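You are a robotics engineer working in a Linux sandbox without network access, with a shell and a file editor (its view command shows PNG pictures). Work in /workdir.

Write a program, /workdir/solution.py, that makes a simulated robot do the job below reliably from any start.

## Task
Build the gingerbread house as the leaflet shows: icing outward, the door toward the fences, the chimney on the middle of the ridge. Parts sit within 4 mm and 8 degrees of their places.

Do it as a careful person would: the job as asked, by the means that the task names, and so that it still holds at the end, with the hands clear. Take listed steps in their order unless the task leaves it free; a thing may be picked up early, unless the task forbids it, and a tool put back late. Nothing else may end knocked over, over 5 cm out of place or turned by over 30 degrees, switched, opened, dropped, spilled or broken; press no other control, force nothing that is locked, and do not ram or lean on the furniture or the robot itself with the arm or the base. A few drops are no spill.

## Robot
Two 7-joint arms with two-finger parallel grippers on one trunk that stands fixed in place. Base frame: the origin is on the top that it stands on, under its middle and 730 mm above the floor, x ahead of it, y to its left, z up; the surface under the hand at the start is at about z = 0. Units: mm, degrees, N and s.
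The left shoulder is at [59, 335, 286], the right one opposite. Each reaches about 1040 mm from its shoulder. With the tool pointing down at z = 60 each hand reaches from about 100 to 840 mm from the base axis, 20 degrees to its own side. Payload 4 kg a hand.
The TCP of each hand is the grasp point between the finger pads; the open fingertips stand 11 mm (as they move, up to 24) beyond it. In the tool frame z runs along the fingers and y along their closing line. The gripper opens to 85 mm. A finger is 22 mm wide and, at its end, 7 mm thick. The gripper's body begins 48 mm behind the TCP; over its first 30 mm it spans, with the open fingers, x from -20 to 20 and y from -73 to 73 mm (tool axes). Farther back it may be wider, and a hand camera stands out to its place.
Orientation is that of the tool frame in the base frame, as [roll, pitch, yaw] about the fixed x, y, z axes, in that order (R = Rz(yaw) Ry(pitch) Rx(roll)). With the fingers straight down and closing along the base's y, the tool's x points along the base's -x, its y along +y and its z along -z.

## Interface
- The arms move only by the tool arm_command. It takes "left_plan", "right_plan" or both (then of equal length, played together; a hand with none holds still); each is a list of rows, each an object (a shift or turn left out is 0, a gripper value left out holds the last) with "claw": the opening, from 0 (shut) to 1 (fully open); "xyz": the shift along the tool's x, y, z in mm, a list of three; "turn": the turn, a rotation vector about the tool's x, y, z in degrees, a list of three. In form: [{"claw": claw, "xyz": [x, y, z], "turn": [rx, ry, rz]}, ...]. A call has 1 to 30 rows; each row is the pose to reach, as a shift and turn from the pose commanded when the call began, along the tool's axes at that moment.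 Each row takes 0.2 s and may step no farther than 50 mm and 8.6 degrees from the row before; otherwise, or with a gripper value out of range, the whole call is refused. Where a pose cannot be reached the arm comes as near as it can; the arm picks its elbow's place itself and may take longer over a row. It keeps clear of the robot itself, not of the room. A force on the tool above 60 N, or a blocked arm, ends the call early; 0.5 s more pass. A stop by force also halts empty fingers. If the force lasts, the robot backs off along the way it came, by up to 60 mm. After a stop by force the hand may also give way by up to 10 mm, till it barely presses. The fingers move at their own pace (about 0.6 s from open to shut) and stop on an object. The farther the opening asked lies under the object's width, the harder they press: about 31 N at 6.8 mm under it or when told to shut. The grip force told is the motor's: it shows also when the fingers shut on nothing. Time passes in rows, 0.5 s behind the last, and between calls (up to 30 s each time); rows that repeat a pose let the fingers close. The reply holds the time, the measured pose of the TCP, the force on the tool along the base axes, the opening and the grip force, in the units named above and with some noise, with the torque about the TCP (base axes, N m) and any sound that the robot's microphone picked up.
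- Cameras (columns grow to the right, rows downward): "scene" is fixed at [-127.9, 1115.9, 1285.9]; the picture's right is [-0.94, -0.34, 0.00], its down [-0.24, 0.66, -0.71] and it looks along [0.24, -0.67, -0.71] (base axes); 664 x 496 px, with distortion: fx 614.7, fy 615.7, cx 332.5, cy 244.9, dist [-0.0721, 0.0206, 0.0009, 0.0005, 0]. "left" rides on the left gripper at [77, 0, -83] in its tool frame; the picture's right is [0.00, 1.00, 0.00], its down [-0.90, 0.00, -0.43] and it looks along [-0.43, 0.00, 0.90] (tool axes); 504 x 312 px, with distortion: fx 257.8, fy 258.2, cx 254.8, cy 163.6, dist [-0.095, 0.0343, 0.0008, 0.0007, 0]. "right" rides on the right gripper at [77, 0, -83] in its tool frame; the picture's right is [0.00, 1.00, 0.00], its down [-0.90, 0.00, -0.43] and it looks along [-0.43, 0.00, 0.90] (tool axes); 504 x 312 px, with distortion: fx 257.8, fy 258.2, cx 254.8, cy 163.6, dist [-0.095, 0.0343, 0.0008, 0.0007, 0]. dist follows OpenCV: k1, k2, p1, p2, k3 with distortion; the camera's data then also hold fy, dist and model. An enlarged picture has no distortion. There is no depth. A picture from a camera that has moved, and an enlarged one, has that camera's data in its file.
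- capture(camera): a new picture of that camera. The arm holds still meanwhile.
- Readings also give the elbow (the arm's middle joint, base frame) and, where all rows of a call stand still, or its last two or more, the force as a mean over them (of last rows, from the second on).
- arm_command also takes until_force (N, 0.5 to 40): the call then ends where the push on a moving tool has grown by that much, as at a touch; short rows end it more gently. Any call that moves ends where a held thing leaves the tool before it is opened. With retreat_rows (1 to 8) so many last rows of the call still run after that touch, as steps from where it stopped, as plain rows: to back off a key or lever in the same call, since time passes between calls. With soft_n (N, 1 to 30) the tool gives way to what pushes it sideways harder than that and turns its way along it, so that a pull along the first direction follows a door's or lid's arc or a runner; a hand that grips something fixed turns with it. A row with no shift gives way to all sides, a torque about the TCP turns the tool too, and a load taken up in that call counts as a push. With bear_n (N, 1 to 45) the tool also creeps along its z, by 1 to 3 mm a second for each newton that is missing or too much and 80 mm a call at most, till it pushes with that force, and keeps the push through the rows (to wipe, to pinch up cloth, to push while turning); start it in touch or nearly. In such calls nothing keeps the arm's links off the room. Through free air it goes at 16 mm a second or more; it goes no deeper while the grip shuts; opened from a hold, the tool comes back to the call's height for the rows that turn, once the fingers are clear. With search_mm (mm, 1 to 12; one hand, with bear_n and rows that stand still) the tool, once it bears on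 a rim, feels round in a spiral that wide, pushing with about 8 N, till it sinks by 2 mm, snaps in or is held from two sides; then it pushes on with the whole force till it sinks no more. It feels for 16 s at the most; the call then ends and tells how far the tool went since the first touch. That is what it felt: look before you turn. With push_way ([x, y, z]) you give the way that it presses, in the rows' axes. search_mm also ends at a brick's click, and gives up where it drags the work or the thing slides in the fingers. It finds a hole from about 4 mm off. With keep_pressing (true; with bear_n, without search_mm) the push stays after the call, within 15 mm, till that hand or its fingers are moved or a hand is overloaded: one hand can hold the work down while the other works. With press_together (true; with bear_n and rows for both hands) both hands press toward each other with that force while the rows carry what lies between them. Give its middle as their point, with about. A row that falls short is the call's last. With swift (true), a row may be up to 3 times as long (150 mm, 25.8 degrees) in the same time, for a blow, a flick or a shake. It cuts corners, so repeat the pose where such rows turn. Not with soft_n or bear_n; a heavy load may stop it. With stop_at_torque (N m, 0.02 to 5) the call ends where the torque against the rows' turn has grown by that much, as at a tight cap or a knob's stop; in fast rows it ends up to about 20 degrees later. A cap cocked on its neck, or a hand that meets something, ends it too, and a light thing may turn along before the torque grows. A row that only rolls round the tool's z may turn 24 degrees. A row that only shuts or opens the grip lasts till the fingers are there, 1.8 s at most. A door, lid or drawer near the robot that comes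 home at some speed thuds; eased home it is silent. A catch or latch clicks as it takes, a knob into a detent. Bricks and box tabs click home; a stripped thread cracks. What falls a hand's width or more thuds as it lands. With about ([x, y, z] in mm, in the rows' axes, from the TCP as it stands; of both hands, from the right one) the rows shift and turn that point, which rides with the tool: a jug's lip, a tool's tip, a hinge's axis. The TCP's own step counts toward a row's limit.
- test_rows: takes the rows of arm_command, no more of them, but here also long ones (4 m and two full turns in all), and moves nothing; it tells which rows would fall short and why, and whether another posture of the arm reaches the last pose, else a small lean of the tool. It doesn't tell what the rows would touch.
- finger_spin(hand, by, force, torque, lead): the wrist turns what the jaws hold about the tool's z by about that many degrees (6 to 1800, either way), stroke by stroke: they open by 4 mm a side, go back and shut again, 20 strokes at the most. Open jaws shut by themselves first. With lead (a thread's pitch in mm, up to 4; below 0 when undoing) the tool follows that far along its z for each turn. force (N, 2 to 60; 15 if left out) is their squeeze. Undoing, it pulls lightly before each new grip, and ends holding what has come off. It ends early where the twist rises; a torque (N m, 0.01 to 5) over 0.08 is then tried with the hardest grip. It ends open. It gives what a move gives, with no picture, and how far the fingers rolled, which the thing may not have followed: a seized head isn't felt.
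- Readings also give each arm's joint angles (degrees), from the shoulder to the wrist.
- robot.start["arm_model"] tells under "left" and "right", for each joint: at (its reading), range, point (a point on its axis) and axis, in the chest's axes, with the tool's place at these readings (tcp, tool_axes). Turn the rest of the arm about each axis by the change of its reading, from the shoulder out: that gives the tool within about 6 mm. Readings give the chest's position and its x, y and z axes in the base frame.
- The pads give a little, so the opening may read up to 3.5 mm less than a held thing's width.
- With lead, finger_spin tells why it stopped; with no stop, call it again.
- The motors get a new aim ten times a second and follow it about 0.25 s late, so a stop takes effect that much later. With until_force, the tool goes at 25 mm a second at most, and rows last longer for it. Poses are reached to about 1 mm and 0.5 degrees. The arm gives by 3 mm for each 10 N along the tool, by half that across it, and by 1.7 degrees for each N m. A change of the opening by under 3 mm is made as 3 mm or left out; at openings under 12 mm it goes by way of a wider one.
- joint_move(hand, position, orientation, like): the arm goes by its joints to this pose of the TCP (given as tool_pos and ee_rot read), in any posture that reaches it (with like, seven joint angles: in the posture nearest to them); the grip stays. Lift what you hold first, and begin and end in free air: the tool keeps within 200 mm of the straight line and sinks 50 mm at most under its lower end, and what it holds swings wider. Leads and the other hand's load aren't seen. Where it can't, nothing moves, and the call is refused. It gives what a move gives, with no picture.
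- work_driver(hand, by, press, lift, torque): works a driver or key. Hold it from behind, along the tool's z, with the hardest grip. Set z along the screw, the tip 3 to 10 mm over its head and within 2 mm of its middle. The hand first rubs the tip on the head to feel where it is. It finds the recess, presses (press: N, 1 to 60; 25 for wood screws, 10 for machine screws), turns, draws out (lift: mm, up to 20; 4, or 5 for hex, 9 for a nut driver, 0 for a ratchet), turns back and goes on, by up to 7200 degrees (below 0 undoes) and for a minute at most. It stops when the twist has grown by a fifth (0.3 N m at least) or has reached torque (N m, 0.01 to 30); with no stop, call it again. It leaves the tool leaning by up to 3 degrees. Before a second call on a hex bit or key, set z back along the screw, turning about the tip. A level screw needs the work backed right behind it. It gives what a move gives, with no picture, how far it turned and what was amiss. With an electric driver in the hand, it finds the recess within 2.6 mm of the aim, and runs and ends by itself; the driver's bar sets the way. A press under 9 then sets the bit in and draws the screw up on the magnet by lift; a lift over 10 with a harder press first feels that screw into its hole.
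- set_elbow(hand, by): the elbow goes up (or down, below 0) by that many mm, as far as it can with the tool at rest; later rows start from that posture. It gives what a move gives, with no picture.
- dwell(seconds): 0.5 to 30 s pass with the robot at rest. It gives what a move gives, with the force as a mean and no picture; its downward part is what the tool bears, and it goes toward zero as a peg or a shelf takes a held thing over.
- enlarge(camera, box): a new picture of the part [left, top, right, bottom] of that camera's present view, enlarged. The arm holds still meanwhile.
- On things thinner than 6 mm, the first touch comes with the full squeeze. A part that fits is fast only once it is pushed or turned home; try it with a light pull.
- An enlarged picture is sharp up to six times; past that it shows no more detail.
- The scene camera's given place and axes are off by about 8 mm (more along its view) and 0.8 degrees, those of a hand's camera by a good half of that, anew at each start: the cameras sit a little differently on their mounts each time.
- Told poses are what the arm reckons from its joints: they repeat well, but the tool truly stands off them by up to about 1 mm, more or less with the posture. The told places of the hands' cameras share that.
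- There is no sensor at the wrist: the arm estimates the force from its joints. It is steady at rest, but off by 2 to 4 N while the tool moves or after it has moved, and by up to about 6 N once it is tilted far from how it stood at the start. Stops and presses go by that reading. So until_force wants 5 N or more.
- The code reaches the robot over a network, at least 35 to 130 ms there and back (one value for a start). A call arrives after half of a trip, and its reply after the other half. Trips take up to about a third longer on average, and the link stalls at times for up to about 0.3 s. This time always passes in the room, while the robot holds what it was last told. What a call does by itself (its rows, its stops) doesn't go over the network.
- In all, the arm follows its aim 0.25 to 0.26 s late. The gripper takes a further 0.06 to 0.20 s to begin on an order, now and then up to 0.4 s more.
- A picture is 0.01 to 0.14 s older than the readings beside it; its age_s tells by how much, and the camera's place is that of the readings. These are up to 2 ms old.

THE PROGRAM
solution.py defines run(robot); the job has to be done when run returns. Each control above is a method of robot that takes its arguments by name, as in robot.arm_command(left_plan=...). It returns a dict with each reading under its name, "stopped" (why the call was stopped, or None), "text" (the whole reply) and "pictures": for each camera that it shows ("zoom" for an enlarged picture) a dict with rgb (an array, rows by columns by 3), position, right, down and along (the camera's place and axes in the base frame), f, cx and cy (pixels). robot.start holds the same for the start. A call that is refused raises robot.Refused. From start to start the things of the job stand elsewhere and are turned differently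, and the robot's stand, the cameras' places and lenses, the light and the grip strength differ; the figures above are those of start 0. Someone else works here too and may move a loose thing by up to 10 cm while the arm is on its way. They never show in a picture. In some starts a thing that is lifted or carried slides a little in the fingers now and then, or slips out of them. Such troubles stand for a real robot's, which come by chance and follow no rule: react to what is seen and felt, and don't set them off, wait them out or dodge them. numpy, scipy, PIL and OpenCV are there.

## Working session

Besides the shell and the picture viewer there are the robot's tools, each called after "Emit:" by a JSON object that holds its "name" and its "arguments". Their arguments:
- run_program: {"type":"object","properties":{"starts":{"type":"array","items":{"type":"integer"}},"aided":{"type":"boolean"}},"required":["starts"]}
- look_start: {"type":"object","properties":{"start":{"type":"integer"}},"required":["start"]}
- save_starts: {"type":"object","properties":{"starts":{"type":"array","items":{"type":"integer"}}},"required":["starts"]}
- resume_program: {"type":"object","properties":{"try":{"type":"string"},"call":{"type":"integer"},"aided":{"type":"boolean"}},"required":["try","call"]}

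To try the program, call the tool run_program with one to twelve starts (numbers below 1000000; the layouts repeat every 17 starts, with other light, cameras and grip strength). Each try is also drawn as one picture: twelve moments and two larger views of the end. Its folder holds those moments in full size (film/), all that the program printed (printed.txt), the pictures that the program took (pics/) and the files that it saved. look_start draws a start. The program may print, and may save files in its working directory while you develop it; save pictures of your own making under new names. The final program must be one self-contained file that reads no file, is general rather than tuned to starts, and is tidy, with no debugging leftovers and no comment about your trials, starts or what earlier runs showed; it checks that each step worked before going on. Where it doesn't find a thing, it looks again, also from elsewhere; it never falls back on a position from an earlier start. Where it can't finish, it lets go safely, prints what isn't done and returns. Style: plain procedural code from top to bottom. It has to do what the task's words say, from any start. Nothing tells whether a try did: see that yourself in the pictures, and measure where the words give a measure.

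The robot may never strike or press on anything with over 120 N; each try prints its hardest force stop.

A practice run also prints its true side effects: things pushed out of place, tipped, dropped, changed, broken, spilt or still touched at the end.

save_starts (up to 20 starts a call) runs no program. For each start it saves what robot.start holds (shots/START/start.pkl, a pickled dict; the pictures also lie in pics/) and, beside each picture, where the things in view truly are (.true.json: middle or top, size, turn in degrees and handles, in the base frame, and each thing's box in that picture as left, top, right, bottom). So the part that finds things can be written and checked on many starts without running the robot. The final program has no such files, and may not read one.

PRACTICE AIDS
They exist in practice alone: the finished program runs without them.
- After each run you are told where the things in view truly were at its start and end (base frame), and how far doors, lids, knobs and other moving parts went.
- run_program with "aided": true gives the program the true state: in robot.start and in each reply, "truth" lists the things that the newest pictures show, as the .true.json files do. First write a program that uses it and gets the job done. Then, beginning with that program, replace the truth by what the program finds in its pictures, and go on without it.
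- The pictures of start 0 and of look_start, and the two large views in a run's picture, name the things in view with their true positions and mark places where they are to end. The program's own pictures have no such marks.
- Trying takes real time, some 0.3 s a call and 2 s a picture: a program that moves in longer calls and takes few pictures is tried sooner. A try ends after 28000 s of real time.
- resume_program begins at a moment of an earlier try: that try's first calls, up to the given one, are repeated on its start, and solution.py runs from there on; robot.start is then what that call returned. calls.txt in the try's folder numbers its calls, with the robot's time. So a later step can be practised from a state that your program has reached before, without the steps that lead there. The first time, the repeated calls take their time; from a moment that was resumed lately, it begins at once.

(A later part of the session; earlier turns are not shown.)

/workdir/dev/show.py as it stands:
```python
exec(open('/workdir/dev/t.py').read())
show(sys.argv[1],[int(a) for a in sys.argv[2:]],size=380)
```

```bash
cd /workdir/dev; sed -n '/== right fence/,/== inspect/p' ../runs/016_start8/log.txt | cut -c1-170 | head -14; python3 show.py 016_start8 190 197 211 >/dev/null; cp /tmp/m.png /tmp/m1.png; python3 show.py 016_start14 61 63 67; python3 -c "
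import cv2,numpy as np
a=cv2.imread('/tmp/m1.png');b=cv2.imread('/tmp/m.png');cv2.imwrite('/tmp/m.png',cv2.resize(np.vstack([a,b]),None,fx=.7,fy=.7,interpolation=cv2.INTER_AREA))"; sed -n '/== left wall/,/== right wall/p' ../runs/016_start14/log.txt | grep -v still | cut -c1-170 | sed -n '5,18p'
```

```text
 719 == right fence call 456 real 1012
 725   confirm True v[190] sure 0.72 moved [-1.8  1.7 -1.4  0.3  1.  -0.3] true [357, -240, 32] yaw -90 tilt 0 err [-3.   2.1 -1.8]
 725   grip right w 7 lean 0 yaw 90
 738   still True v191 [ 0.3 -1.1  1.  -0.4  0.5  0.2] true [357, -240, 32] yaw -90 tilt 0 err [-2.5  1.1 -0.9]
 741   still True v192 [-0.2 -0.1  0.1 -0.   0.4 -0. ] true [357, -240, 32] yaw -90 tilt 0 err [-2.6  1.1 -0.8]
 743   squeeze True 6 6.0 26.5
 755     held v[193, 194] sure 0.81 moved [-0.2 -0.2 -1.4  0.3 -0.6 -0.1] | goal [-0.1 -0.3 40.3  0.2 -0.7 -0.2] true [247, -85, 83] yaw -90 tilt 1 err [-2.5  0.  -2.7]
 758     held v[195, 196] sure 0.73 moved [ 0.5 -0.2 -0.2 -0.3 -0.3  0.1] | goal [ 0.5 -0.  17.6 -0.3 -0.3 -0.2] true [247, -85, 60] yaw -90 tilt 0 err [-1.8  0.4 -2.3]
 758   lined True [ 0.5 -0.  -0.4 -0.3 -0.3 -0.2]
 760     held v[197, 198] sure 0.73 moved [-0.4 -0.3 -0.1 -0.2 -0.   0.1] | goal [ 0.5 -0.1 11.2 -0.4 -0.5 -0.1] true [247, -85, 54] yaw -90 tilt 0 err [-1.8  0.4 -2.7]
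 760   #483 arm_command ['stopped in row 3 (right hand): the force on the tool changed by as much as was asked; the commanded pose now l']
 763     held v[199, 200] sure 0.71 moved [-0.1  0.2 -0.   0.  -0.  -0. ] | goal [ 0.7 -0.1 11.3 -0.5 -0.5 -0. ] true [248, -85, 54] yaw -90 tilt 0 err [-2.6  0.4 -2.6]
 763   sink right fence False [ 0.7 -0.1 11.3 -0.5 -0.5 -0. ] 26.7
 765     held v[201, 202] sure 0.79 moved [ 0.3  0.2 -0.   0.2 -0.2 -0. ] | goal [ 0.8 -0.2 19.1 -0.3 -0.7 -0.1] true [248, -85, 62] yaw -90 tilt 0 err [-2.6  0.2 -2.8]
 238     held v[55, 56] sure 0.91 moved [-0.1  1.9 -1.5  0.1 -0.  -0.2] | goal [ -1.    1.7 126.5   0.3   0.1  25.1] true [317, 75, 184] yaw -155 tilt 1 err [ 1.1  0.9 -0
 245     held v[57, 58] sure 0.94 moved [ 0.2 -1.   0.3  0.   0.1  0.1] | goal [ 0.7 -1.  19.9 -0.2  0.3 25.2] true [316, 74, 77] yaw -155 tilt 1 err [-0.2  0.1 -0.3]
 245   lined True [ 0.2 -1.2 -0.1 -0.1  0.3  0.2]
 248     held v[59, 60] sure 0.93 moved [ 0.1 -0.  -0.5 -0.1  0.  -0.2] | goal [ 0.2 -0.3 17.1 -0.1  0.2 -0.2] true [316, 75, 75] yaw 180 tilt 1 err [ 0.5 -0.5 -1.1]
 248   lined True [ 0.2 -0.3 -0.9 -0.1  0.2 -0.2]
 250     held v[61, 62] sure 0.94 moved [-0.  -0.7  1.5 -0.5  0.   0.1] | goal [ 0.9 -0.2 12.6 -0.6  0.1 -0. ] true [317, 75, 71] yaw 180 tilt 1 err [-0.2 -1.1 -1.6]
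 250   sink left wall False [ 0.9 -0.2 12.6 -0.6  0.1 -0. ] 2.5
 251     held v[63, 64] sure 0.92 moved [-0.7  0.5  0.5 -0.   0.7 -0.1] | goal [-1.1 -0.4 19.5 -0.6  0.9 -0.2] true [317, 75, 77] yaw 180 tilt 1 err [-0.3  0.4 -0.7]
 252     held v[65, 66] sure 0.97 moved [ 0.2 -0.6 -0.2  0.  -0.4  0. ] | goal [ 1.2 -0.2 18.   0.  -0.5 -0.1] true [316, 74, 76] yaw 180 tilt 2 err [ 0.5 -0.  -1.2]
 252   lined True [ 0.2 -0.2 -0.   0.  -0.5 -0.1]
 254     held v[67, 68] sure 0.92 moved [ 0.2 -0.4  1.6 -0.7  0.   0.2] | goal [ 1.5 -0.4 12.6 -0.6 -0.5  0. ] true [317, 74, 70] yaw 180 tilt 2 err [-0.4 -0.4 -0.6]
 254   sink left wall False [ 1.5 -0.4 12.6 -0.6 -0.5  0. ] 3.0
 256     held v[69, 70] sure 0.90 moved [-0.9  0.4  0.7  0.1  0.5 -0.1] | goal [ 0.4 -0.7 19.6 -0.6  0.1 -0.1] true [316, 75, 77] yaw 180 tilt 2 err [ 0.3 -0.5 -0.5]
 257     held v[71, 72] sure 0.93 moved [ 0.6 -0.3  0.  -0.  -0.4 -0.1] | goal [-0.3 -0.4 18.1 -0.1 -0.3 -0.2] true [316, 76, 76] yaw 180 tilt 2 err [ 0.3 -0.6 -1.1]
```

View /tmp/m.png

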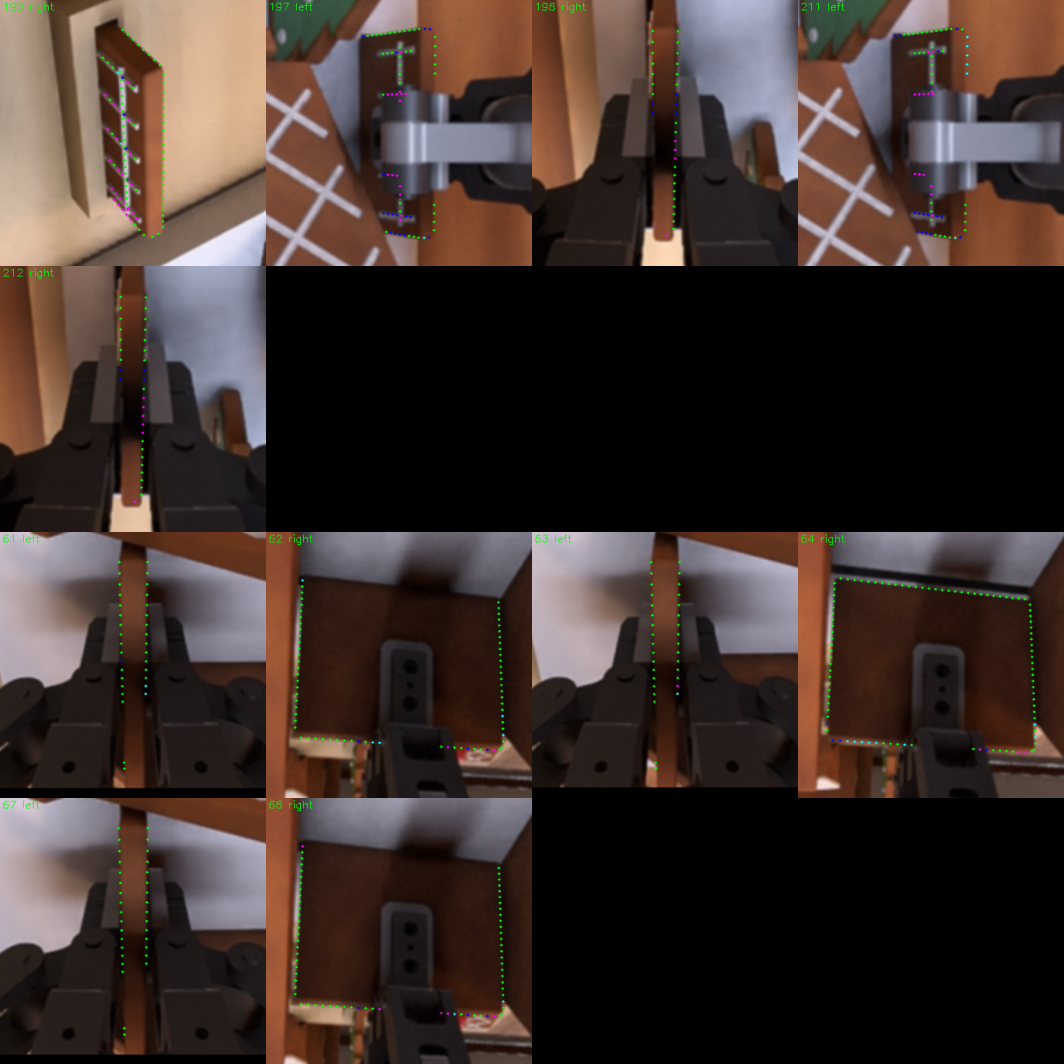

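```bash
cd /workdir/dev; wc -l *.py; cat mk.sh; cat a_head.py b_model.py
```

```text
    73 a_head.py
   194 b_model.py
    57 base.py
   339 c_see.py
    81 d_arm.py
    14 e1.py
    36 e2.py
    35 e3.py
   119 e4.py
    64 e5.py
    61 e6.py
    27 e7.py
   224 e_move.py
   217 f_find.py
   466 g_build.py
    49 k.py
    85 mo.py
    83 mock.py
    15 mont.py
     2 show.py
   101 t.py
    21 thick.py
    31 vis.py
     8 x0.py
    21 x1.py
    16 x2.py
    27 x3.py
   112 z_log.py
  2578 total
#!/bin/sh
# mk.sh [extra files]: builds solution.py
cd /workdir/dev && cat a_head.py b_model.py c_see.py d_arm.py e_move.py f_find.py g_build.py "$@" > ../solution.py && python3 -m py_compile ../solution.py && wc -l ../solution.py
"""Builds the gingerbread house.

Every piece has a small 3D model. The hand cameras are calibrated on the slotted base, the models are searched for
and fitted in their pictures, and each piece is picked, checked in the hand, set in its place and checked again.
Poses are 4 x 4 matrices in the robot's base frame; lengths are in mm and angles in degrees.
"""
from heapq import heappop, heappush
from itertools import islice, product

import cv2
import numpy as np
from scipy.ndimage import gaussian_filter1d
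from scipy.spatial.distance import cdist
from scipy.spatial.transform import Rotation

SIDE = {'left': 1, 'right': -1}
OTHER = {'left': 'right', 'right': 'left'}
UP = np.array([0., 0, 1])
BOARD = 12.
S = {}


class Hitch(Exception):
    """A step did not work out."""


# ---------------------------------------------------------------- poses

def shift(x=0., y=0., z=0.):
    T = np.eye(4)
    T[:3, 3] = x, y, z
    return T


def turn(x=0., y=0., z=0.):
    T = np.eye(4)
    T[:3, :3] = cv2.Rodrigues(np.radians([x, y, z]))[0]
    return T


def inv(T):
    return np.linalg.inv(T)


def put(T, points):
    return np.asarray(points, float) @ T[:3, :3].T + T[:3, 3]


def unit(v):
    return v / np.maximum(np.linalg.norm(v, axis=-1, keepdims=True), 1e-9)


def step_of(d):
    return shift(*d[:3]) @ turn(*d[3:])


def apart(A, B):
    """The shift and turn that lead from A to B, in the axes of A."""
    D = inv(A) @ B
    return np.r_[D[:3, 3], Rotation.from_matrix(D[:3, :3]).as_rotvec(degrees=True)]


def between(A, B, s):
    return A @ step_of(apart(A, B) * s)


def along_way(T, way, distance):
    return shift(*way * distance) @ T


def angle(a, b):
    return np.degrees(np.arccos(np.clip(unit(a) @ unit(b), -1, 1)))


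# ---------------------------------------------------------------- models

BROWN, WHITE, RED, GREEN, YELLOW, ICING, AROUND = range(7)
OUTLINE, STRIPE, PATCH = range(3)
FLAT = turn(z=-90) @ turn(y=-90)


def ring(r, u=0., v=0., n=16):
    a = np.arange(n) * 2 * np.pi / n
    return np.c_[u + r * np.cos(a), v + r * np.sin(a)]


def oblong(u0, u1, v0, v1):
    return np.array([(u0, v0), (u1, v0), (u1, v1), (u0, v1)], float)


def mirrored(half):
    return np.array(half + [(-u, v) for u, v in half[::-1] if u], float)


def side_normals(outline):
    return unit(np.roll(outline, -1, 0) - outline) @ [[0, -1], [1, 0]]


def slab(outline, half, colour=BROWN, at=np.eye(4), rounded=1.):
    """An outline in (y, z), drawn out along x, with rounded edges. It is kept as a core that swells by `rounded`."""
    after = side_normals(outline)
    before = np.roll(after, 1, 0)
    core = outline - rounded * (before + after) / (1 + (before * after).sum(1, keepdims=True))
    return dict(core=core, half=half - rounded, rounded=rounded, colour=colour, at=at,
                box=np.array([np.r_[-half, outline.min(0)], np.r_[half, outline.max(0)]]))


def block(outline, z0, z1, colour=BROWN, rounded=1.):
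    """An outline in (x, y), drawn out along z."""
    return slab(outline, (z1 - z0) / 2, colour, shift(z=(z0 + z1) / 2) @ FLAT, rounded)


def outline_gap(outline, p):
    """Signed distance of 2D points from an outline, below 0 inside."""
    e = np.roll(outline, -1, 0) - outline
    w = p[:, None] - outline
    off = w - e * np.clip((w * e).sum(-1) / (e * e).sum(-1), 0, 1)[..., None]
    side = e[:, 0] * w[..., 1] - e[:, 1] * w[..., 0]
    above, next_above = w[..., 1] >= 0, w[..., 1] >= e[:, 1]
    winding = (above & ~next_above & (side > 0)).sum(1) - (~above & next_above & (side < 0)).sum(1)
    return np.sqrt((off * off).sum(-1).min(1)) * np.where(winding, -1, 1)


def slab_gap(s, p):
    a, b = outline_gap(s['core'], p[:, 1:]), np.abs(p[:, 0]) - s['half']
    return np.hypot(np.maximum(a, 0), np.maximum(b, 0)) + np.minimum(np.maximum(a, b), 0) - s['rounded']


def along(line, pitch, closed=False):
    """Points and tangents along a 2D line."""
    line = np.array(line, float)
    for a, b in zip(line, np.roll(line, -1, 0) if closed else line[1:]):
        n = max(1, round(np.linalg.norm(b - a) / pitch))
        for i in range(n):
            yield a + (b - a) * (i + .5) / n, unit(b - a)


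def spots(outline, pitch, low, high):
    """A grid of 2D points whose distance from the outline lies between low and high."""
    mid, reach = (outline.max(0) + outline.min(0)) / 2, np.ptp(outline, axis=0) / 2 + max(high, 0)
    u, v = (m + pitch * np.arange(-(r // pitch), r // pitch + 1) for m, r in zip(mid, reach))
    p = np.stack(np.meshgrid(u, v), -1).reshape(-1, 2)
    d = outline_gap(outline, p)
    return p[(d > low) & (d < high)]


def model(slabs, stripes=(), patches=(), faces=(), same=(), pitch=3.):
    """A piece: its slabs, and the icing stripes and coloured patches that each of its iced faces carries.

    A face looks along its own -x. Edges are rows of point, tangent, two face normals, type, colour and size;
    marks are rows of point, normal and colour. same lists the turns that leave the piece looking alike.
    """
    edges, marks, skin = [], [], []
    front = np.array([-1., 0, 0])

    def edge(T, p, t, n1, n2, kind, colour, size):
        R = T[:3, :3]
        edges.append(np.r_[put(T, p), R @ t, R @ n1, R @ n2, kind, colour, size])

    def mark(T, x, points, normal, colour):
        marks.extend(np.r_[put(T, np.r_[x, p]), T[:3, :3] @ normal, colour] for p in points)

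    for s in slabs:
        T, o, h, r = s['at'], s['core'], s['half'], s['rounded']
        out = np.c_[np.zeros(len(o)), side_normals(o)]
        for face in (front, -front):
            x = face[0] * h
            for p, t in along(o, pitch, True):
                edge(T, np.r_[x, p], np.r_[0, t], face, np.array([0, t[1], -t[0]]), OUTLINE, s['colour'], r)
            mark(T, face[0] * (h + r), spots(o, np.ptp(o, axis=0).min() / 7 + 1.5, -1e3, r / 2 - 1.5), face, s['colour'])
            for corner, normal in zip(o, unit(out + face) if r > 2 else []):
                mark(T, x + r * normal[0], [corner + r * normal[1:]], normal, s['colour'])
            skin.extend(np.r_[put(T, np.r_[x, p]), r] for p in [*o, *(p for p, _ in along(o, 14, True) if r < 2)])
        for corner, n1, n2 in zip(o, np.roll(out, 1, 0), out):
            for p, _ in along([(-h, 0), (h, 0)], pitch):
                edge(T, np.r_[p[0], corner], front, n1, n2, OUTLINE, s['colour'], r)
        for p, t in along(o, 8, True):
            for q, _ in along([(-h, 0), (h, 0)], 8):
                mark(T, q[0], [p + r * np.array([t[1], -t[0]])], np.array([0, t[1], -t[0]]), s['colour'])
    plain = np.array(marks)
    marks = []
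    for T in faces:
        for line in stripes:
            for p, t in along(line, pitch):
                edge(T, np.r_[-.7, p], np.r_[0, t], front, front, STRIPE, WHITE, 0)
            mark(T, -.7, [p for p, _ in along(line, 2 * pitch)], front, ICING)
        for o, colour, height in patches:
            for p, t in along(o, pitch, True):
                edge(T, np.r_[-height, p], np.r_[0, t], front, np.array([0, t[1], -t[0]]), PATCH, colour, 0)
            mark(T, -height, spots(o, np.ptp(o, axis=0).min() / 5, -1e3, -1.5), front, colour)
        local = put(inv(T), plain[:, :3])
        bare = np.abs(local[:, 0]) > .1
        drawn = [p for line in stripes for p, _ in along(line, 1)]
        near = np.linalg.norm(local[:, None, 1:] - drawn, axis=-1).min(1) if drawn else np.full(len(local), 9.)
        for o, _, _ in patches:
            near = np.minimum(near, outline_gap(o, local[:, 1:]))
        plain = plain[bare | (near > 3.5)]
    marks = np.array([*plain, *marks])
    free = np.min([slab_gap(s, put(inv(s['at']), marks[:, :3] + marks[:, 3:6] * .5)) for s in slabs], 0) > 0
    skin = np.array(skin)
    mid = ((skin[:, :3] + skin[:, 3:]).max(0) + (skin[:, :3] - skin[:, 3:]).min(0)) / 2
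    return dict(slabs=slabs, edges=np.array(edges), marks=marks[free], skin=skin, mid=mid,
                radius=(np.linalg.norm(skin[:, :3] - mid, axis=1) + skin[:, 3]).max(), same=[np.eye(4), *same])


def window(u, v, size):
    h = size / 2
    frame = oblong(u - h, u + h, v - h, v + h)
    return [[*frame, frame[0]], [(u - h, v), (u + h, v)], [(u, v - h), (u, v + h)]]


def base_model():
    m = model([block(oblong(-107.5, 107.5, -130, 130), -22, 0, WHITE, 0)], pitch=7.)
    holes = [np.array([(-18.9, -60.9), (-11.1, -60.9), (-11.1, -60.4), (81.1, -60.4), (81.1, -60.9), (88.9, -60.9),
                       (88.9, 60.9), (81.1, 60.9), (81.1, 60.4), (-11.1, 60.4), (-11.1, 60.9), (-18.9, 60.9)]),
             oblong(-11.1, 81.1, -52.6, 52.6)[::-1], ring(5.4, -53, 40)]
    for side in (1, -1):
        holes += [oblong(-53.9, -46.1, 98 * side - 9.9, 98 * side + 9.9),
                  oblong(-90.9, -83.1, 55 * side - 35.9, 55 * side + 35.9)]
    rims = [np.r_[p, 0, t, 0, 0, 0, 1, -t[1], t[0], 0, PATCH, WHITE, 0] for o in holes for p, t in along(o, 3.5, True)
            if len(o) != 12 or abs(abs(p[1]) - 60.65) > .01]
    border = [np.r_[p, 0, t, 0, 0, 0, 1, t[1], -t[0], 0, PATCH, WHITE, 0]
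              for p, t in along(m['slabs'][0]['core'], 7, True)]
    m['edges'] = np.array(rims + border)
    slots = [np.r_[e[:3] + 3.9 * e[9:12], 0, 0, 1, AROUND] for e in rims[::4]]
    top = [np.r_[e[:3] - 9 * e[9:12], 0, 0, 1, WHITE] for e in rims[::6] + border[::2]]
    m['marks'] = np.array(top + slots + [np.r_[e[:3] + 9 * e[9:12], 0, 0, 1, AROUND] for e in border[::2]])
    return m


def make_models():
    face, back = shift(x=-3.5), turn(z=180)
    gable = slab(mirrored([(60, 0), (60, 45.7), (84.4, 72), (77.6, 77.4), (70.5, 68.8), (0, 128)]), 3.5)
    zigzag = [(u + 9.17 * i, v - (u + 9.17 * i) * .839) for i in range(6) for u, v in ((2.6, 120.5), (5.2, 116.7))]
    trim = [zigzag, [(-u, v) for u, v in zigzag]]
    arch = [(17.5, 15), *ring(17.5, 0, 52, 12)[:7], (-17.5, 15)]
    door = np.array([(-15, 15), (15, 15), *ring(15, 0, 52, 12)[:7]])
    lattice = [[(max(-59.5, k - 40), s * (max(-59.5, k - 40) - k)), (min(59.5, k + 40), s * (min(59.5, k + 40) - k))]
               for k in range(-78, 79, 26) for s in (1, -1)]
    fir = mirrored([(9, 0), (9, 18), (26, 18), (14.5, 38), (21.3, 38), (10.2, 56), (16, 56), (0, 82.5)])
    boughs = mirrored([(22, 20), (12, 39), (17.5, 39), (8, 57), (13, 57), (0, 80)])
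    posts = [[(u, 16), (u, 36)] for u in range(-28, 29, 14)] + [[(-31, 28), (31, 28)]]
    notched = np.array([(-16, 0), (-13, 0), (0, 10.8), (13, 0), (16, 0), (16, 43), (-16, 43)])
    lamp = model([block(ring(4.75), 0, 62, RED), block(ring(8.6), 59, 76, YELLOW, 8.3)],
                 same=[turn(z=a) for a in range(30, 360, 30)], pitch=1.5)
    lamp['marks'][lamp['marks'][:, 6] == RED, 6] = ICING
    height = lamp['edges'][:, 2]
    between_rings = np.abs(height % 8.86 - 4.1) < 1.5
    lamp['edges'] = lamp['edges'][between_rings | (height < 3) | (height > 62)]
    return {
        'base': base_model(),
        'door gable': model([gable], trim + [arch] + window(39, 48, 20) + window(-39, 48, 20),
                            [(door, RED, 2), (ring(6, 0, 98, 12), RED, 1)], [face]),
        'window gable': model([gable], trim + window(0, 50, 32), [(ring(6, 0, 98, 12), GREEN, 1)], [face]),
        'wall': model([slab(oblong(-45, 45, 0, 73), 3.5)], window(20, 40, 24) + window(-20, 40, 24), [], [face]),
        'roof': model([block(oblong(-45.5, 45.5, -65, 65), 0, 7), block(ring(10.7), 1, 25, RED, 4.5)],
                      lattice, [], [shift(z=7) @ turn(y=90)], [back], 4.),
        'chimney': model([slab(notched, 13), block(oblong(-14.5, 14.5, -17.5, 17.5), 43, 47, WHITE)], same=[back], pitch=2.),
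        'fir': model([slab(fir, 3.5)], [], [(boughs, GREEN, .3)], [face, back @ face], [back]),
        'lamp': lamp,
        'fence': model([slab(oblong(-35, 35, 0, 40), 3.5)], posts, [], [face, back @ face], [back]),
    }


MODELS = make_models()
FOOT = {'door gable': 60, 'window gable': 60, 'wall': 45, 'fence': 35, 'fir': 9, 'lamp': 3}
```

```bash
cd /workdir/dev; cat c_see.py
```

```text
# ---------------------------------------------------------------- pictures

def make_view(picture, hand, balls):
    """A picture without distortion, with its camera and the balls that stand for the robot at that moment."""
    f, cx, cy = picture['f'], picture['cx'] - .5, picture['cy'] - .5
    K = np.array([[f, 0, cx], [0, picture.get('fy', f), cy], [0, 0, 1]])
    image = np.ascontiguousarray(picture['rgb'])
    inside = np.ones(image.shape[:2], np.uint8)
    if picture.get('dist') is not None:
        size = (int(image.shape[1] * 2.15), int(image.shape[0] * 2.15))
        lens, K = K, np.array([[2 * f, 0, size[0] / 2], [0, 2 * f, size[1] / 2], [0, 0, 1]])
        maps = cv2.initUndistortRectifyMap(lens, np.array(picture['dist'], float), None, K, size, cv2.CV_32FC1)
        image = cv2.remap(image, *maps, cv2.INTER_CUBIC, borderMode=cv2.BORDER_REPLICATE)
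        inside = cv2.remap(inside, *maps, cv2.INTER_NEAREST)
    told = shift(*picture['position'])
    u, _, v = np.linalg.svd(np.array([picture['right'], picture['down'], picture['along']], float).T)
    told[:3, :3] = u @ v
    inside = cv2.erode(inside, np.ones((9, 9), np.uint8), borderValue=0)
    return dict(image=cv2.GaussianBlur(image, (0, 0), .8), inside=inside, K=K, told=told, hand=hand, balls=balls,
                camera=told @ step_of(S['mount'][hand]))


def project(K, camera, points):
    p = put(inv(camera), points) @ K.T
    return p[..., :2] / np.maximum(p[..., 2:], 1e-3), p[..., 2]


def sample(image, pixels):
    pixels = np.clip(pixels, -1e4, 1e4).astype(np.float32)
    return cv2.remap(image, pixels.reshape(len(pixels), -1, 2), None, cv2.INTER_LINEAR)


def soft(x, low, high):
    return np.clip((x - low) / (high - low), 0, 1)


def tints(rgb, hand):
    """How much each pixel looks like gingerbread, icing, red, green and yellow candy."""
    r, g, b = np.moveaxis(rgb.astype(np.float32) * S['balance'][hand] + np.float32(3), -1, 0)
    red, warm = (r - g) / (r + g), (g - b) / (g + b)
    lit = soft(r + g + b, 30, 60)
    candy, sour = soft(red - warm, .14, .28), soft(red - warm, -.16, -.3)
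    return np.stack([soft(1.5 * red - .5 * warm, .09, .27) * (1 - candy) * (1 - sour) * lit,
                     soft(red + warm, .2, .08) * soft(r + g + b, 150, 260),
                     candy * lit, soft(red, .04, -.05) * soft(warm, .12, .22) * lit,
                     sour * soft(red, .02, .06) * soft(red, .32, .2)], -1)


def solids_of(kind, T):
    return [(s, T @ s['at']) for s in MODELS[kind]['slabs']]


def hidden(points, view, solids):
    """Which points the solids or the robot hide from the camera."""
    eye = view['camera'][:3, 3]
    reach = np.linalg.norm(eye - points, axis=1)
    rays = (eye - points) / reach[:, None]
    to = view['balls'][:, :3] - points[:, None]
    t = np.einsum('nbk,nk->nb', to, rays)
    out = ((t > 0) & (t < reach[:, None]) & ((to * to).sum(-1) - t * t < view['balls'][:, 3] ** 2)).any(1)
    for s, T in solids:
        p, d = put(inv(T), points), rays @ T[:3, :3]
        ends = (s['box'][:, None] - p) / np.where(np.abs(d) < 1e-6, 1e-6, d)
        near, far = np.maximum(ends.min(0).max(1), 0), np.minimum(ends.max(0).min(1), reach)
        i = np.flatnonzero((far - near > .3) & ~out)
        if len(i):
            t = near[i, None] + (far - near)[i, None] * np.linspace(.05, .95, 8)
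            q = (p[i, None] + d[i, None] * t[..., None]).reshape(-1, 3)
            out[i] = (slab_gap(s, q).reshape(len(i), -1) < -.15).any(1)
    return out


def facing_edges(kind, eye):
    """The model's edges that show from eye, their places and the way that leads out across each."""
    E = MODELS[kind]['edges']
    sight = unit(eye - E[:, :3])
    f1, f2 = (sight * E[:, 6:9]).sum(1), (sight * E[:, 9:12]).sum(1)
    keep = np.where(E[:, 12] == OUTLINE, f1 * f2 < 0, f1 > .25) & (np.abs((sight * E[:, 3:6]).sum(1)) < .9)
    E = E[keep]
    across = unit(np.cross(sight[keep], E[:, 3:6]))
    outward = E[:, 9:12] + E[:, 6:9] * (E[:, 12:13] == OUTLINE)
    across *= np.where((across * outward).sum(1) < 0, -1, 1)[:, None]
    return E, E[:, :3] + E[:, 14:15] * across, across


def match(kind, T, view, solids, reach):
    """Seeks each visible edge of a model within reach of where it should lie in a picture.

    Gives rows of the model's point, the edge's normal in the picture, where along that normal it was found,
    mm per pixel, and how sure that is (0 where nothing was found).
    """
    E, local, across = facing_edges(kind, put(inv(T), view['camera'][:3, 3]))
    P = put(T, local)
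    pixel, depth = project(view['K'], view['camera'], P)
    keep = (depth > 40) & (sample(view['inside'], pixel)[:, 0] > 0) if len(P) else np.zeros(0, bool)
    if keep.any():
        lifted = local + np.where(E[:, 12:13] == OUTLINE, across * .8, E[:, 6:9] * .5)
        keep[keep] = ~hidden(put(T, lifted[keep]), view, solids_of(kind, T) + solids)
    if keep.sum() < 3:
        return np.zeros((0, 8))
    E, local, P, pixel, depth, across = E[keep], local[keep], P[keep], pixel[keep], depth[keep], across[keep]
    tangent = unit(project(view['K'], view['camera'], P + E[:, 3:6] @ T[:3, :3].T)[0] - pixel)
    normal = tangent @ [[0, 1], [-1, 0]]
    normal *= np.sign(((project(view['K'], view['camera'], P + across @ T[:3, :3].T)[0] - pixel) * normal).sum(1))[:, None]
    scale = depth / view['K'][0, 0]
    pitch = max(.15, np.median(scale) * .6)
    side = int(round(max(1.3, 2.6 * np.median(scale)) / pitch))
    n = int(np.ceil(reach / pitch)) + 2 * side
    offsets = np.arange(-n, n + 1) * pitch
    line = pixel[:, None] + normal[:, None] * (offsets / scale[:, None])[..., None]
    rgb = np.mean([sample(view['image'], line + (tangent * a / scale[:, None])[:, None]) for a in (-.7, 0, .7)], 0)
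    rgb = gaussian_filter1d(rgb, 1., axis=1)
    rows, colour = np.arange(len(E)), E[:, 13].astype(int)
    every = tints(rgb, view['hand'])
    tint, shaded = every[rows, :, colour], .4 * every[..., BROWN] * (colour == RED)[:, None]
    inner, outer = soft(np.roll(tint + shaded, side, 1), .1, .6), np.roll(tint, -side, 1)
    level = np.log(rgb + 12)
    jump = np.roll(level, side, 1) - np.roll(level, -side, 1)
    contrast = np.linalg.norm(jump, axis=-1) + 2 * np.abs(jump[..., 0] - jump[..., 1])
    shape = np.linalg.norm(np.gradient(rgb, axis=1), axis=-1)
    strength = soft(contrast, .08, .6) * inner * (1 - np.where(colour == BROWN, .5, .8)[:, None] * outer)
    pale = (colour == WHITE) & (E[:, 12] != STRIPE)
    shape[pale] = -np.gradient(rgb[pale, :, 2], axis=1)
    strength[pale] = (soft(jump[..., 2], .04, .3) * inner)[pale]
    thin = E[:, 12] == STRIPE
    wide = int(round(side * .6 + 1.1 / pitch))
    blue = gaussian_filter1d(rgb[thin, :, 2], .6 / pitch, axis=1)
    shape[thin] = 2 * blue - np.roll(blue, wide, 1) - np.roll(blue, -wide, 1)
    strength[thin] = soft(np.log((blue + 12) / (np.maximum(np.roll(blue, wide, 1), np.roll(blue, -wide, 1)) + 12)), .04, .3)
    peak = (shape >= np.roll(shape, 1, 1)) & (shape > np.roll(shape, -1, 1)) & (np.abs(offsets) <= reach)
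    peak &= shape > .45 * np.max([np.roll(shape, k, 1) for k in range(-side, side + 1)], 0)
    best = np.argmax(peak * strength * (1 - .5 * (offsets / reach) ** 2), 1).clip(1, 2 * n - 1)
    a, b, c = shape[rows, best - 1], shape[rows, best], shape[rows, best + 1]
    found = offsets[best] + pitch * np.clip(.5 * (a - c) / np.minimum(a - 2 * b + c, -1e-6), -.5, .5)
    return np.c_[local, normal, (pixel * normal).sum(1) + found / scale, scale, (peak * strength)[rows, best]]


def misses(rows, T, K, camera):
    """How far, in mm, the model's edges lie from those found."""
    return ((project(K, camera, put(T, rows[:, :3]))[0] * rows[:, 3:5]).sum(1) - rows[:, 5]) * rows[:, 6]


def settle(residuals, weights, slack, x, scale):
    """Robust Gauss-Newton steps from x; slack tells how far each unknown is expected to lie from 0."""
    for _ in range(4):
        r = residuals(x)
        J = np.array([residuals(x + .01 * e) - r for e in np.eye(len(x))]).T / .01
        w = weights / (1 + (r / scale) ** 2) ** 2 / (2 * scale) ** 2
        x = x - np.linalg.solve(J.T @ (J * w[:, None]) + np.diag(1 / slack ** 2), J.T @ (w * r) + x / slack ** 2)
    return x


def fit(kind, T, views, solids, slack=(8, 8, 8, 8, 8, 8), reaches=(6, 4, 2.5, 1.5, 1.5), about=None):
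    """Fits a model's pose to pictures. Gives the pose, the share of its visible edges found there, and their number.

    slack is along and about the axes of the pose `about`, by default the base frame's axes at the model's middle.
    """
    about = shift(*put(T, MODELS[kind]['mid'])) if about is None else about
    rest, x = inv(about) @ T, np.zeros(6)
    for reach in reaches:
        found = [(match(kind, T, v, solids, reach), v) for v in views]
        found = [(rows, v) for rows, v in found if len(rows)]
        if not found:
            return T, 0., 0
        every = np.vstack([rows for rows, _ in found])

        def residuals(x):
            pose = about @ step_of(x) @ rest
            return np.concatenate([misses(rows, pose, v['K'], v['camera']) for rows, v in found])

        x = settle(residuals, every[:, 7] / (.5 + every[:, 6]) ** 2, np.array(slack, float), x, reach / 2.5)
        T = about @ step_of(x) @ rest
    return T, float(np.mean(soft(every[:, 7], 0, .3) * soft(np.abs(residuals(x)), 1.3, .6))), len(every)


def calibrate(hand, views, base):
    """Finds how a hand's camera sits on its mount, and the base, from several views of the base."""
    x = np.r_[S['mount'][hand], np.zeros(6), np.zeros(3 * len(views))]
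    slack = np.r_[[5] * 3, [.8] * 3, 20, 20, 10, .05, .05, 10, [.15] * 3 * len(views)]

    def camera(x, i):
        return shift(*x[12 + 3 * i:15 + 3 * i]) @ views[i]['told'] @ step_of(x[:6])

    for reach in (12, 8, 5, 3, 2, 1.5):
        for i, v in enumerate(views):
            v['camera'] = camera(x, i)
        found = [match('base', base @ step_of(x[6:12]), v, [], reach) for v in views]

        def residuals(x):
            pose = base @ step_of(x[6:12])
            return np.concatenate([misses(rows, pose, views[i]['K'], camera(x, i)) for i, rows in enumerate(found)])

        weights = np.concatenate([rows[:, 7] for rows in found])
        x = settle(residuals, weights, slack, x, reach / 2.5)
    S['mount'][hand] = x[:6]
    for v in views:
        v['camera'] = v['told'] @ step_of(x[:6])
    return base @ step_of(x[6:12]), np.mean((weights > .2) & (np.abs(residuals(x)) < .8))


def white_balance(hand, views, base):
    marks = MODELS['base']['marks']
    top = put(base, marks[marks[:, 6] == WHITE, :3])
    rgb = np.vstack([sample(v['image'], project(v['K'], v['camera'], top)[0])[:, 0] for v in views]).astype(float)
    rgb = rgb[rgb.min(1) > 60]
    rgb = rgb[rgb.max(1) <= max(250, np.percentile(rgb.max(1), 20))]
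    cast = np.median(rgb / rgb.mean(1, keepdims=True), 0)
    S['balance'][hand] = (1 / cast).astype(np.float32)


def tint_map(view):
    """The tints of a picture at half its size; thin pale lines count as icing."""
    if 'tints' not in view:
        rgb = cv2.pyrDown(view['image'])
        t = tints(rgb, view['hand'])
        blue = np.log(rgb[..., 2] + np.float32(12))
        size = int(view['K'][0, 0] / 170) * 2 + 1
        line = soft(cv2.morphologyEx(blue, cv2.MORPH_TOPHAT, np.ones((size, size), np.uint8)), .12, .55)
        t[..., WHITE] *= soft(cv2.morphologyEx(blue, cv2.MORPH_BLACKHAT, np.ones((2 * size + 1,) * 2, np.uint8)), .3, .1)
        line = cv2.dilate(line, np.ones((2, 2), np.uint8)) * (1 - t[..., RED])
        t[..., WHITE] = np.maximum(t[..., WHITE], line)
        t = np.dstack([t, line]) * view['inside'][::2, ::2, None]
        view['tints'] = cv2.GaussianBlur(t.astype(np.float32), (0, 0), view['K'][0, 0] / 600)
    return view['tints']


def uncovered(view, solids):
    """A mask at the size of the tints that is 0 where the solids show."""
    mask = view['inside'][::2, ::2].copy()
    for s, T in solids:
        ends = [project(view['K'], view['camera'], put(T, np.c_[np.full(len(s['core']), x), s['core']])) for x in s['box'][:, 0]]
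        depth = min(d.min() for _, d in ends)
        if depth > 30:
            a, b = (np.round(p / 2).astype(np.int32) for p, _ in ends)
            for shape in [a, b, *np.stack([a, np.roll(a, 1, 0), np.roll(b, 1, 0), b], 1)]:
                cv2.fillPoly(mask, [shape], 0)
                cv2.polylines(mask, [shape], True, 0, int((s['rounded'] + 1) * view['K'][0, 0] / depth) + 1)
    return mask


def unexplained(view, solids):
    """The tints of a picture without the known pieces and the base's white, and last where anything can be seen."""
    mask = uncovered(view, [(s, T) for s, T in solids if s['colour'] != WHITE or s['half'] < 5])
    for ball, (pixel, depth) in zip(view['balls'], zip(*project(view['K'], view['camera'], view['balls'][:, :3]))):
        if depth > ball[3] + 15 and ball[2] > 150:
            cv2.circle(mask, np.round(pixel / 2).astype(int).tolist(), int(ball[3] * view['K'][0, 0] / depth / 2), 0, -1)
    t = np.dstack([tint_map(view), np.ones_like(mask)]) * mask[..., None]
    t[..., WHITE] *= uncovered(view, solids)
    return t.astype(np.float32)


def template(kind, T, eye):
    """Points, tints and weights that give a high sum where the model stands as T."""
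    eye = put(inv(T), eye)
    marks = MODELS[kind]['marks']
    marks = marks[(unit(eye - marks[:, :3]) * marks[:, 3:6]).sum(1) > .15]
    E, local, across = facing_edges(kind, eye)
    rim = np.c_[local + 5 * across, E[:, 13]][E[:, 12] == OUTLINE][::2]
    rows = [np.zeros((0, 5))]
    for colour in set(marks[:, 6]) - {AROUND}:
        own = marks[marks[:, 6] == colour, :3]
        rest = np.vstack([rim[rim[:, 3] == colour, :3], marks[marks[:, 6] != colour, :3]])
        for points, weight in ((own, 1), (rest, -1)):
            points = points[::len(points) // 70 + 1]
            if len(points):
                rows.append(np.c_[points, np.tile([colour, weight * min(1, len(own) / 12) / len(points)], (len(points), 1))])
    rows = np.vstack(rows)
    return put(T, rows[:, :3]), rows[:, 3].astype(int), rows[:, 4].astype(np.float32)


def sweep(kind, rests, views, solids, region, count):
    """Slides a model over region (x0, x1, y0, y1) in each of its resting poses; gives the likeliest poses."""
    cell, n = 3., 50
    pad = int(MODELS[kind]['radius'] / cell) + 5
    hits, maps = [], [unexplained(v, solids) for v in views]
    for x0 in np.arange(region[0], region[1], n * cell):
        for y0 in np.arange(region[2], region[3], n * cell):
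            middle = shift(x0 + n * cell / 2, y0 + n * cell / 2)
            score, cover = np.zeros((2, len(rests), AROUND, n, n), np.float32)
            for v, tint in zip(views, maps):
                onto = np.diag([.5, .5, 1]) @ v['K'] @ inv(v['camera'])[:3]
                corners = put(middle, np.c_[ring(60, n=6), np.full(6, 30)])
                pixel, depth = project(v['K'], v['camera'], corners)
                if not (sample(v['inside'], pixel)[:, 0] * (depth > 50) * (depth < 600)).any():
                    continue
                shapes = [template(kind, middle @ T, v['camera'][:3, 3]) for T in rests]
                cells = [np.round((p - middle[:3, 3]) / cell).astype(int) for p, _, _ in shapes]
                levels = np.unique(np.concatenate([c[:, 2] for c in cells]))
                planes = [onto @ [[cell, 0, x0 - pad * cell], [0, cell, y0 - pad * cell], [0, 0, z * cell], [0, 0, 1]] for z in levels]
                stack = np.array([cv2.warpPerspective(tint, H, (n + 2 * pad,) * 2, flags=cv2.INTER_LINEAR | cv2.WARP_INVERSE_MAP)
                                  for H in planes]).transpose(0, 3, 1, 2).copy()
                windows = np.lib.stride_tricks.sliding_window_view(stack, (n, n), (2, 3))
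                for k, (c, (_, colour, weight)) in enumerate(zip(cells, shapes)):
                    j, i = (c[:, :2] + pad).clip(0, 2 * pad).T
                    level = np.searchsorted(levels, c[:, 2])
                    for t in set(colour):
                        m = colour == t
                        score[k, t] += np.einsum('m,mij->ij', weight[m], windows[level[m], t, i[m], j[m]])
                        m = np.flatnonzero(m & (weight > 0))
                        cover[k, t] += weight[m].sum() * windows[level[m[::6]], AROUND, i[m[::6]], j[m[::6]]].mean(0)
            say = cover / (cover + .3)
            score = np.exp((say * np.log(np.maximum(score / (cover + .5), 0) + .03)).sum(1) / (say.sum(1) + 1e-3)) * say.max(1)
            best = score.max(0)
            for i, j in np.argwhere((best == cv2.dilate(best, np.ones((7, 7), np.uint8))) & (best > .08)):
                hits.append((best[i, j], shift(x0 + j * cell, y0 + i * cell) @ rests[score[:, i, j].argmax()]))
    kept = []
    for score, T in sorted(hits, key=lambda h: -h[0]):
        if len(kept) < count and all(np.linalg.norm(put(T, MODELS[kind]['mid']) - put(K, MODELS[kind]['mid'])) > 10 for _, K in kept):
            kept.append((score, T))
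    return kept


def looks_right(kind, T, views, solids):
    """How well the colours in the pictures agree with a model at this pose, from 0 to 1."""
    marks = MODELS[kind]['marks']
    marks = marks[marks[:, 6] != AROUND]
    points, seen = put(T, marks[:, :3] + .6 * marks[:, 3:6]), []
    for v in views:
        pixel, depth = project(v['K'], v['camera'], points)
        ok = (unit(v['camera'][:3, 3] - points) * (marks[:, 3:6] @ T[:3, :3].T)).sum(1) > .3
        ok &= (depth > 40) & (sample(v['inside'], pixel)[:, 0] > 0)
        if ok.any():
            ok[ok] = ~hidden(points[ok], v, solids_of(kind, T) + solids)
        if ok.any():
            colour = marks[ok, 6].astype(int)
            seen.append(np.c_[colour, sample(tint_map(v), pixel[ok] / 2)[np.arange(ok.sum()), 0, colour]])
    seen = np.vstack(seen + [np.zeros((0, 2))])
    shares = [soft(seen[seen[:, 0] == c, 1].mean(), .03, .45) for c in range(AROUND) if (seen[:, 0] == c).sum() > 7]
    return float(np.prod(shares) ** .5) if shares else 0.


def resting(kind, tip, floor, yaws):
    """Poses of a model tipped by `tip`, on a floor, with its middle over the origin, one for each yaw."""
    m = MODELS[kind]
    skin = moved_balls(tip, m['skin'])
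    rest = shift(*-put(tip, m['mid'])[:2], floor - (skin[:, 2] - skin[:, 3]).min()) @ tip
    return [turn(z=yaw) @ rest for yaw in yaws]
```

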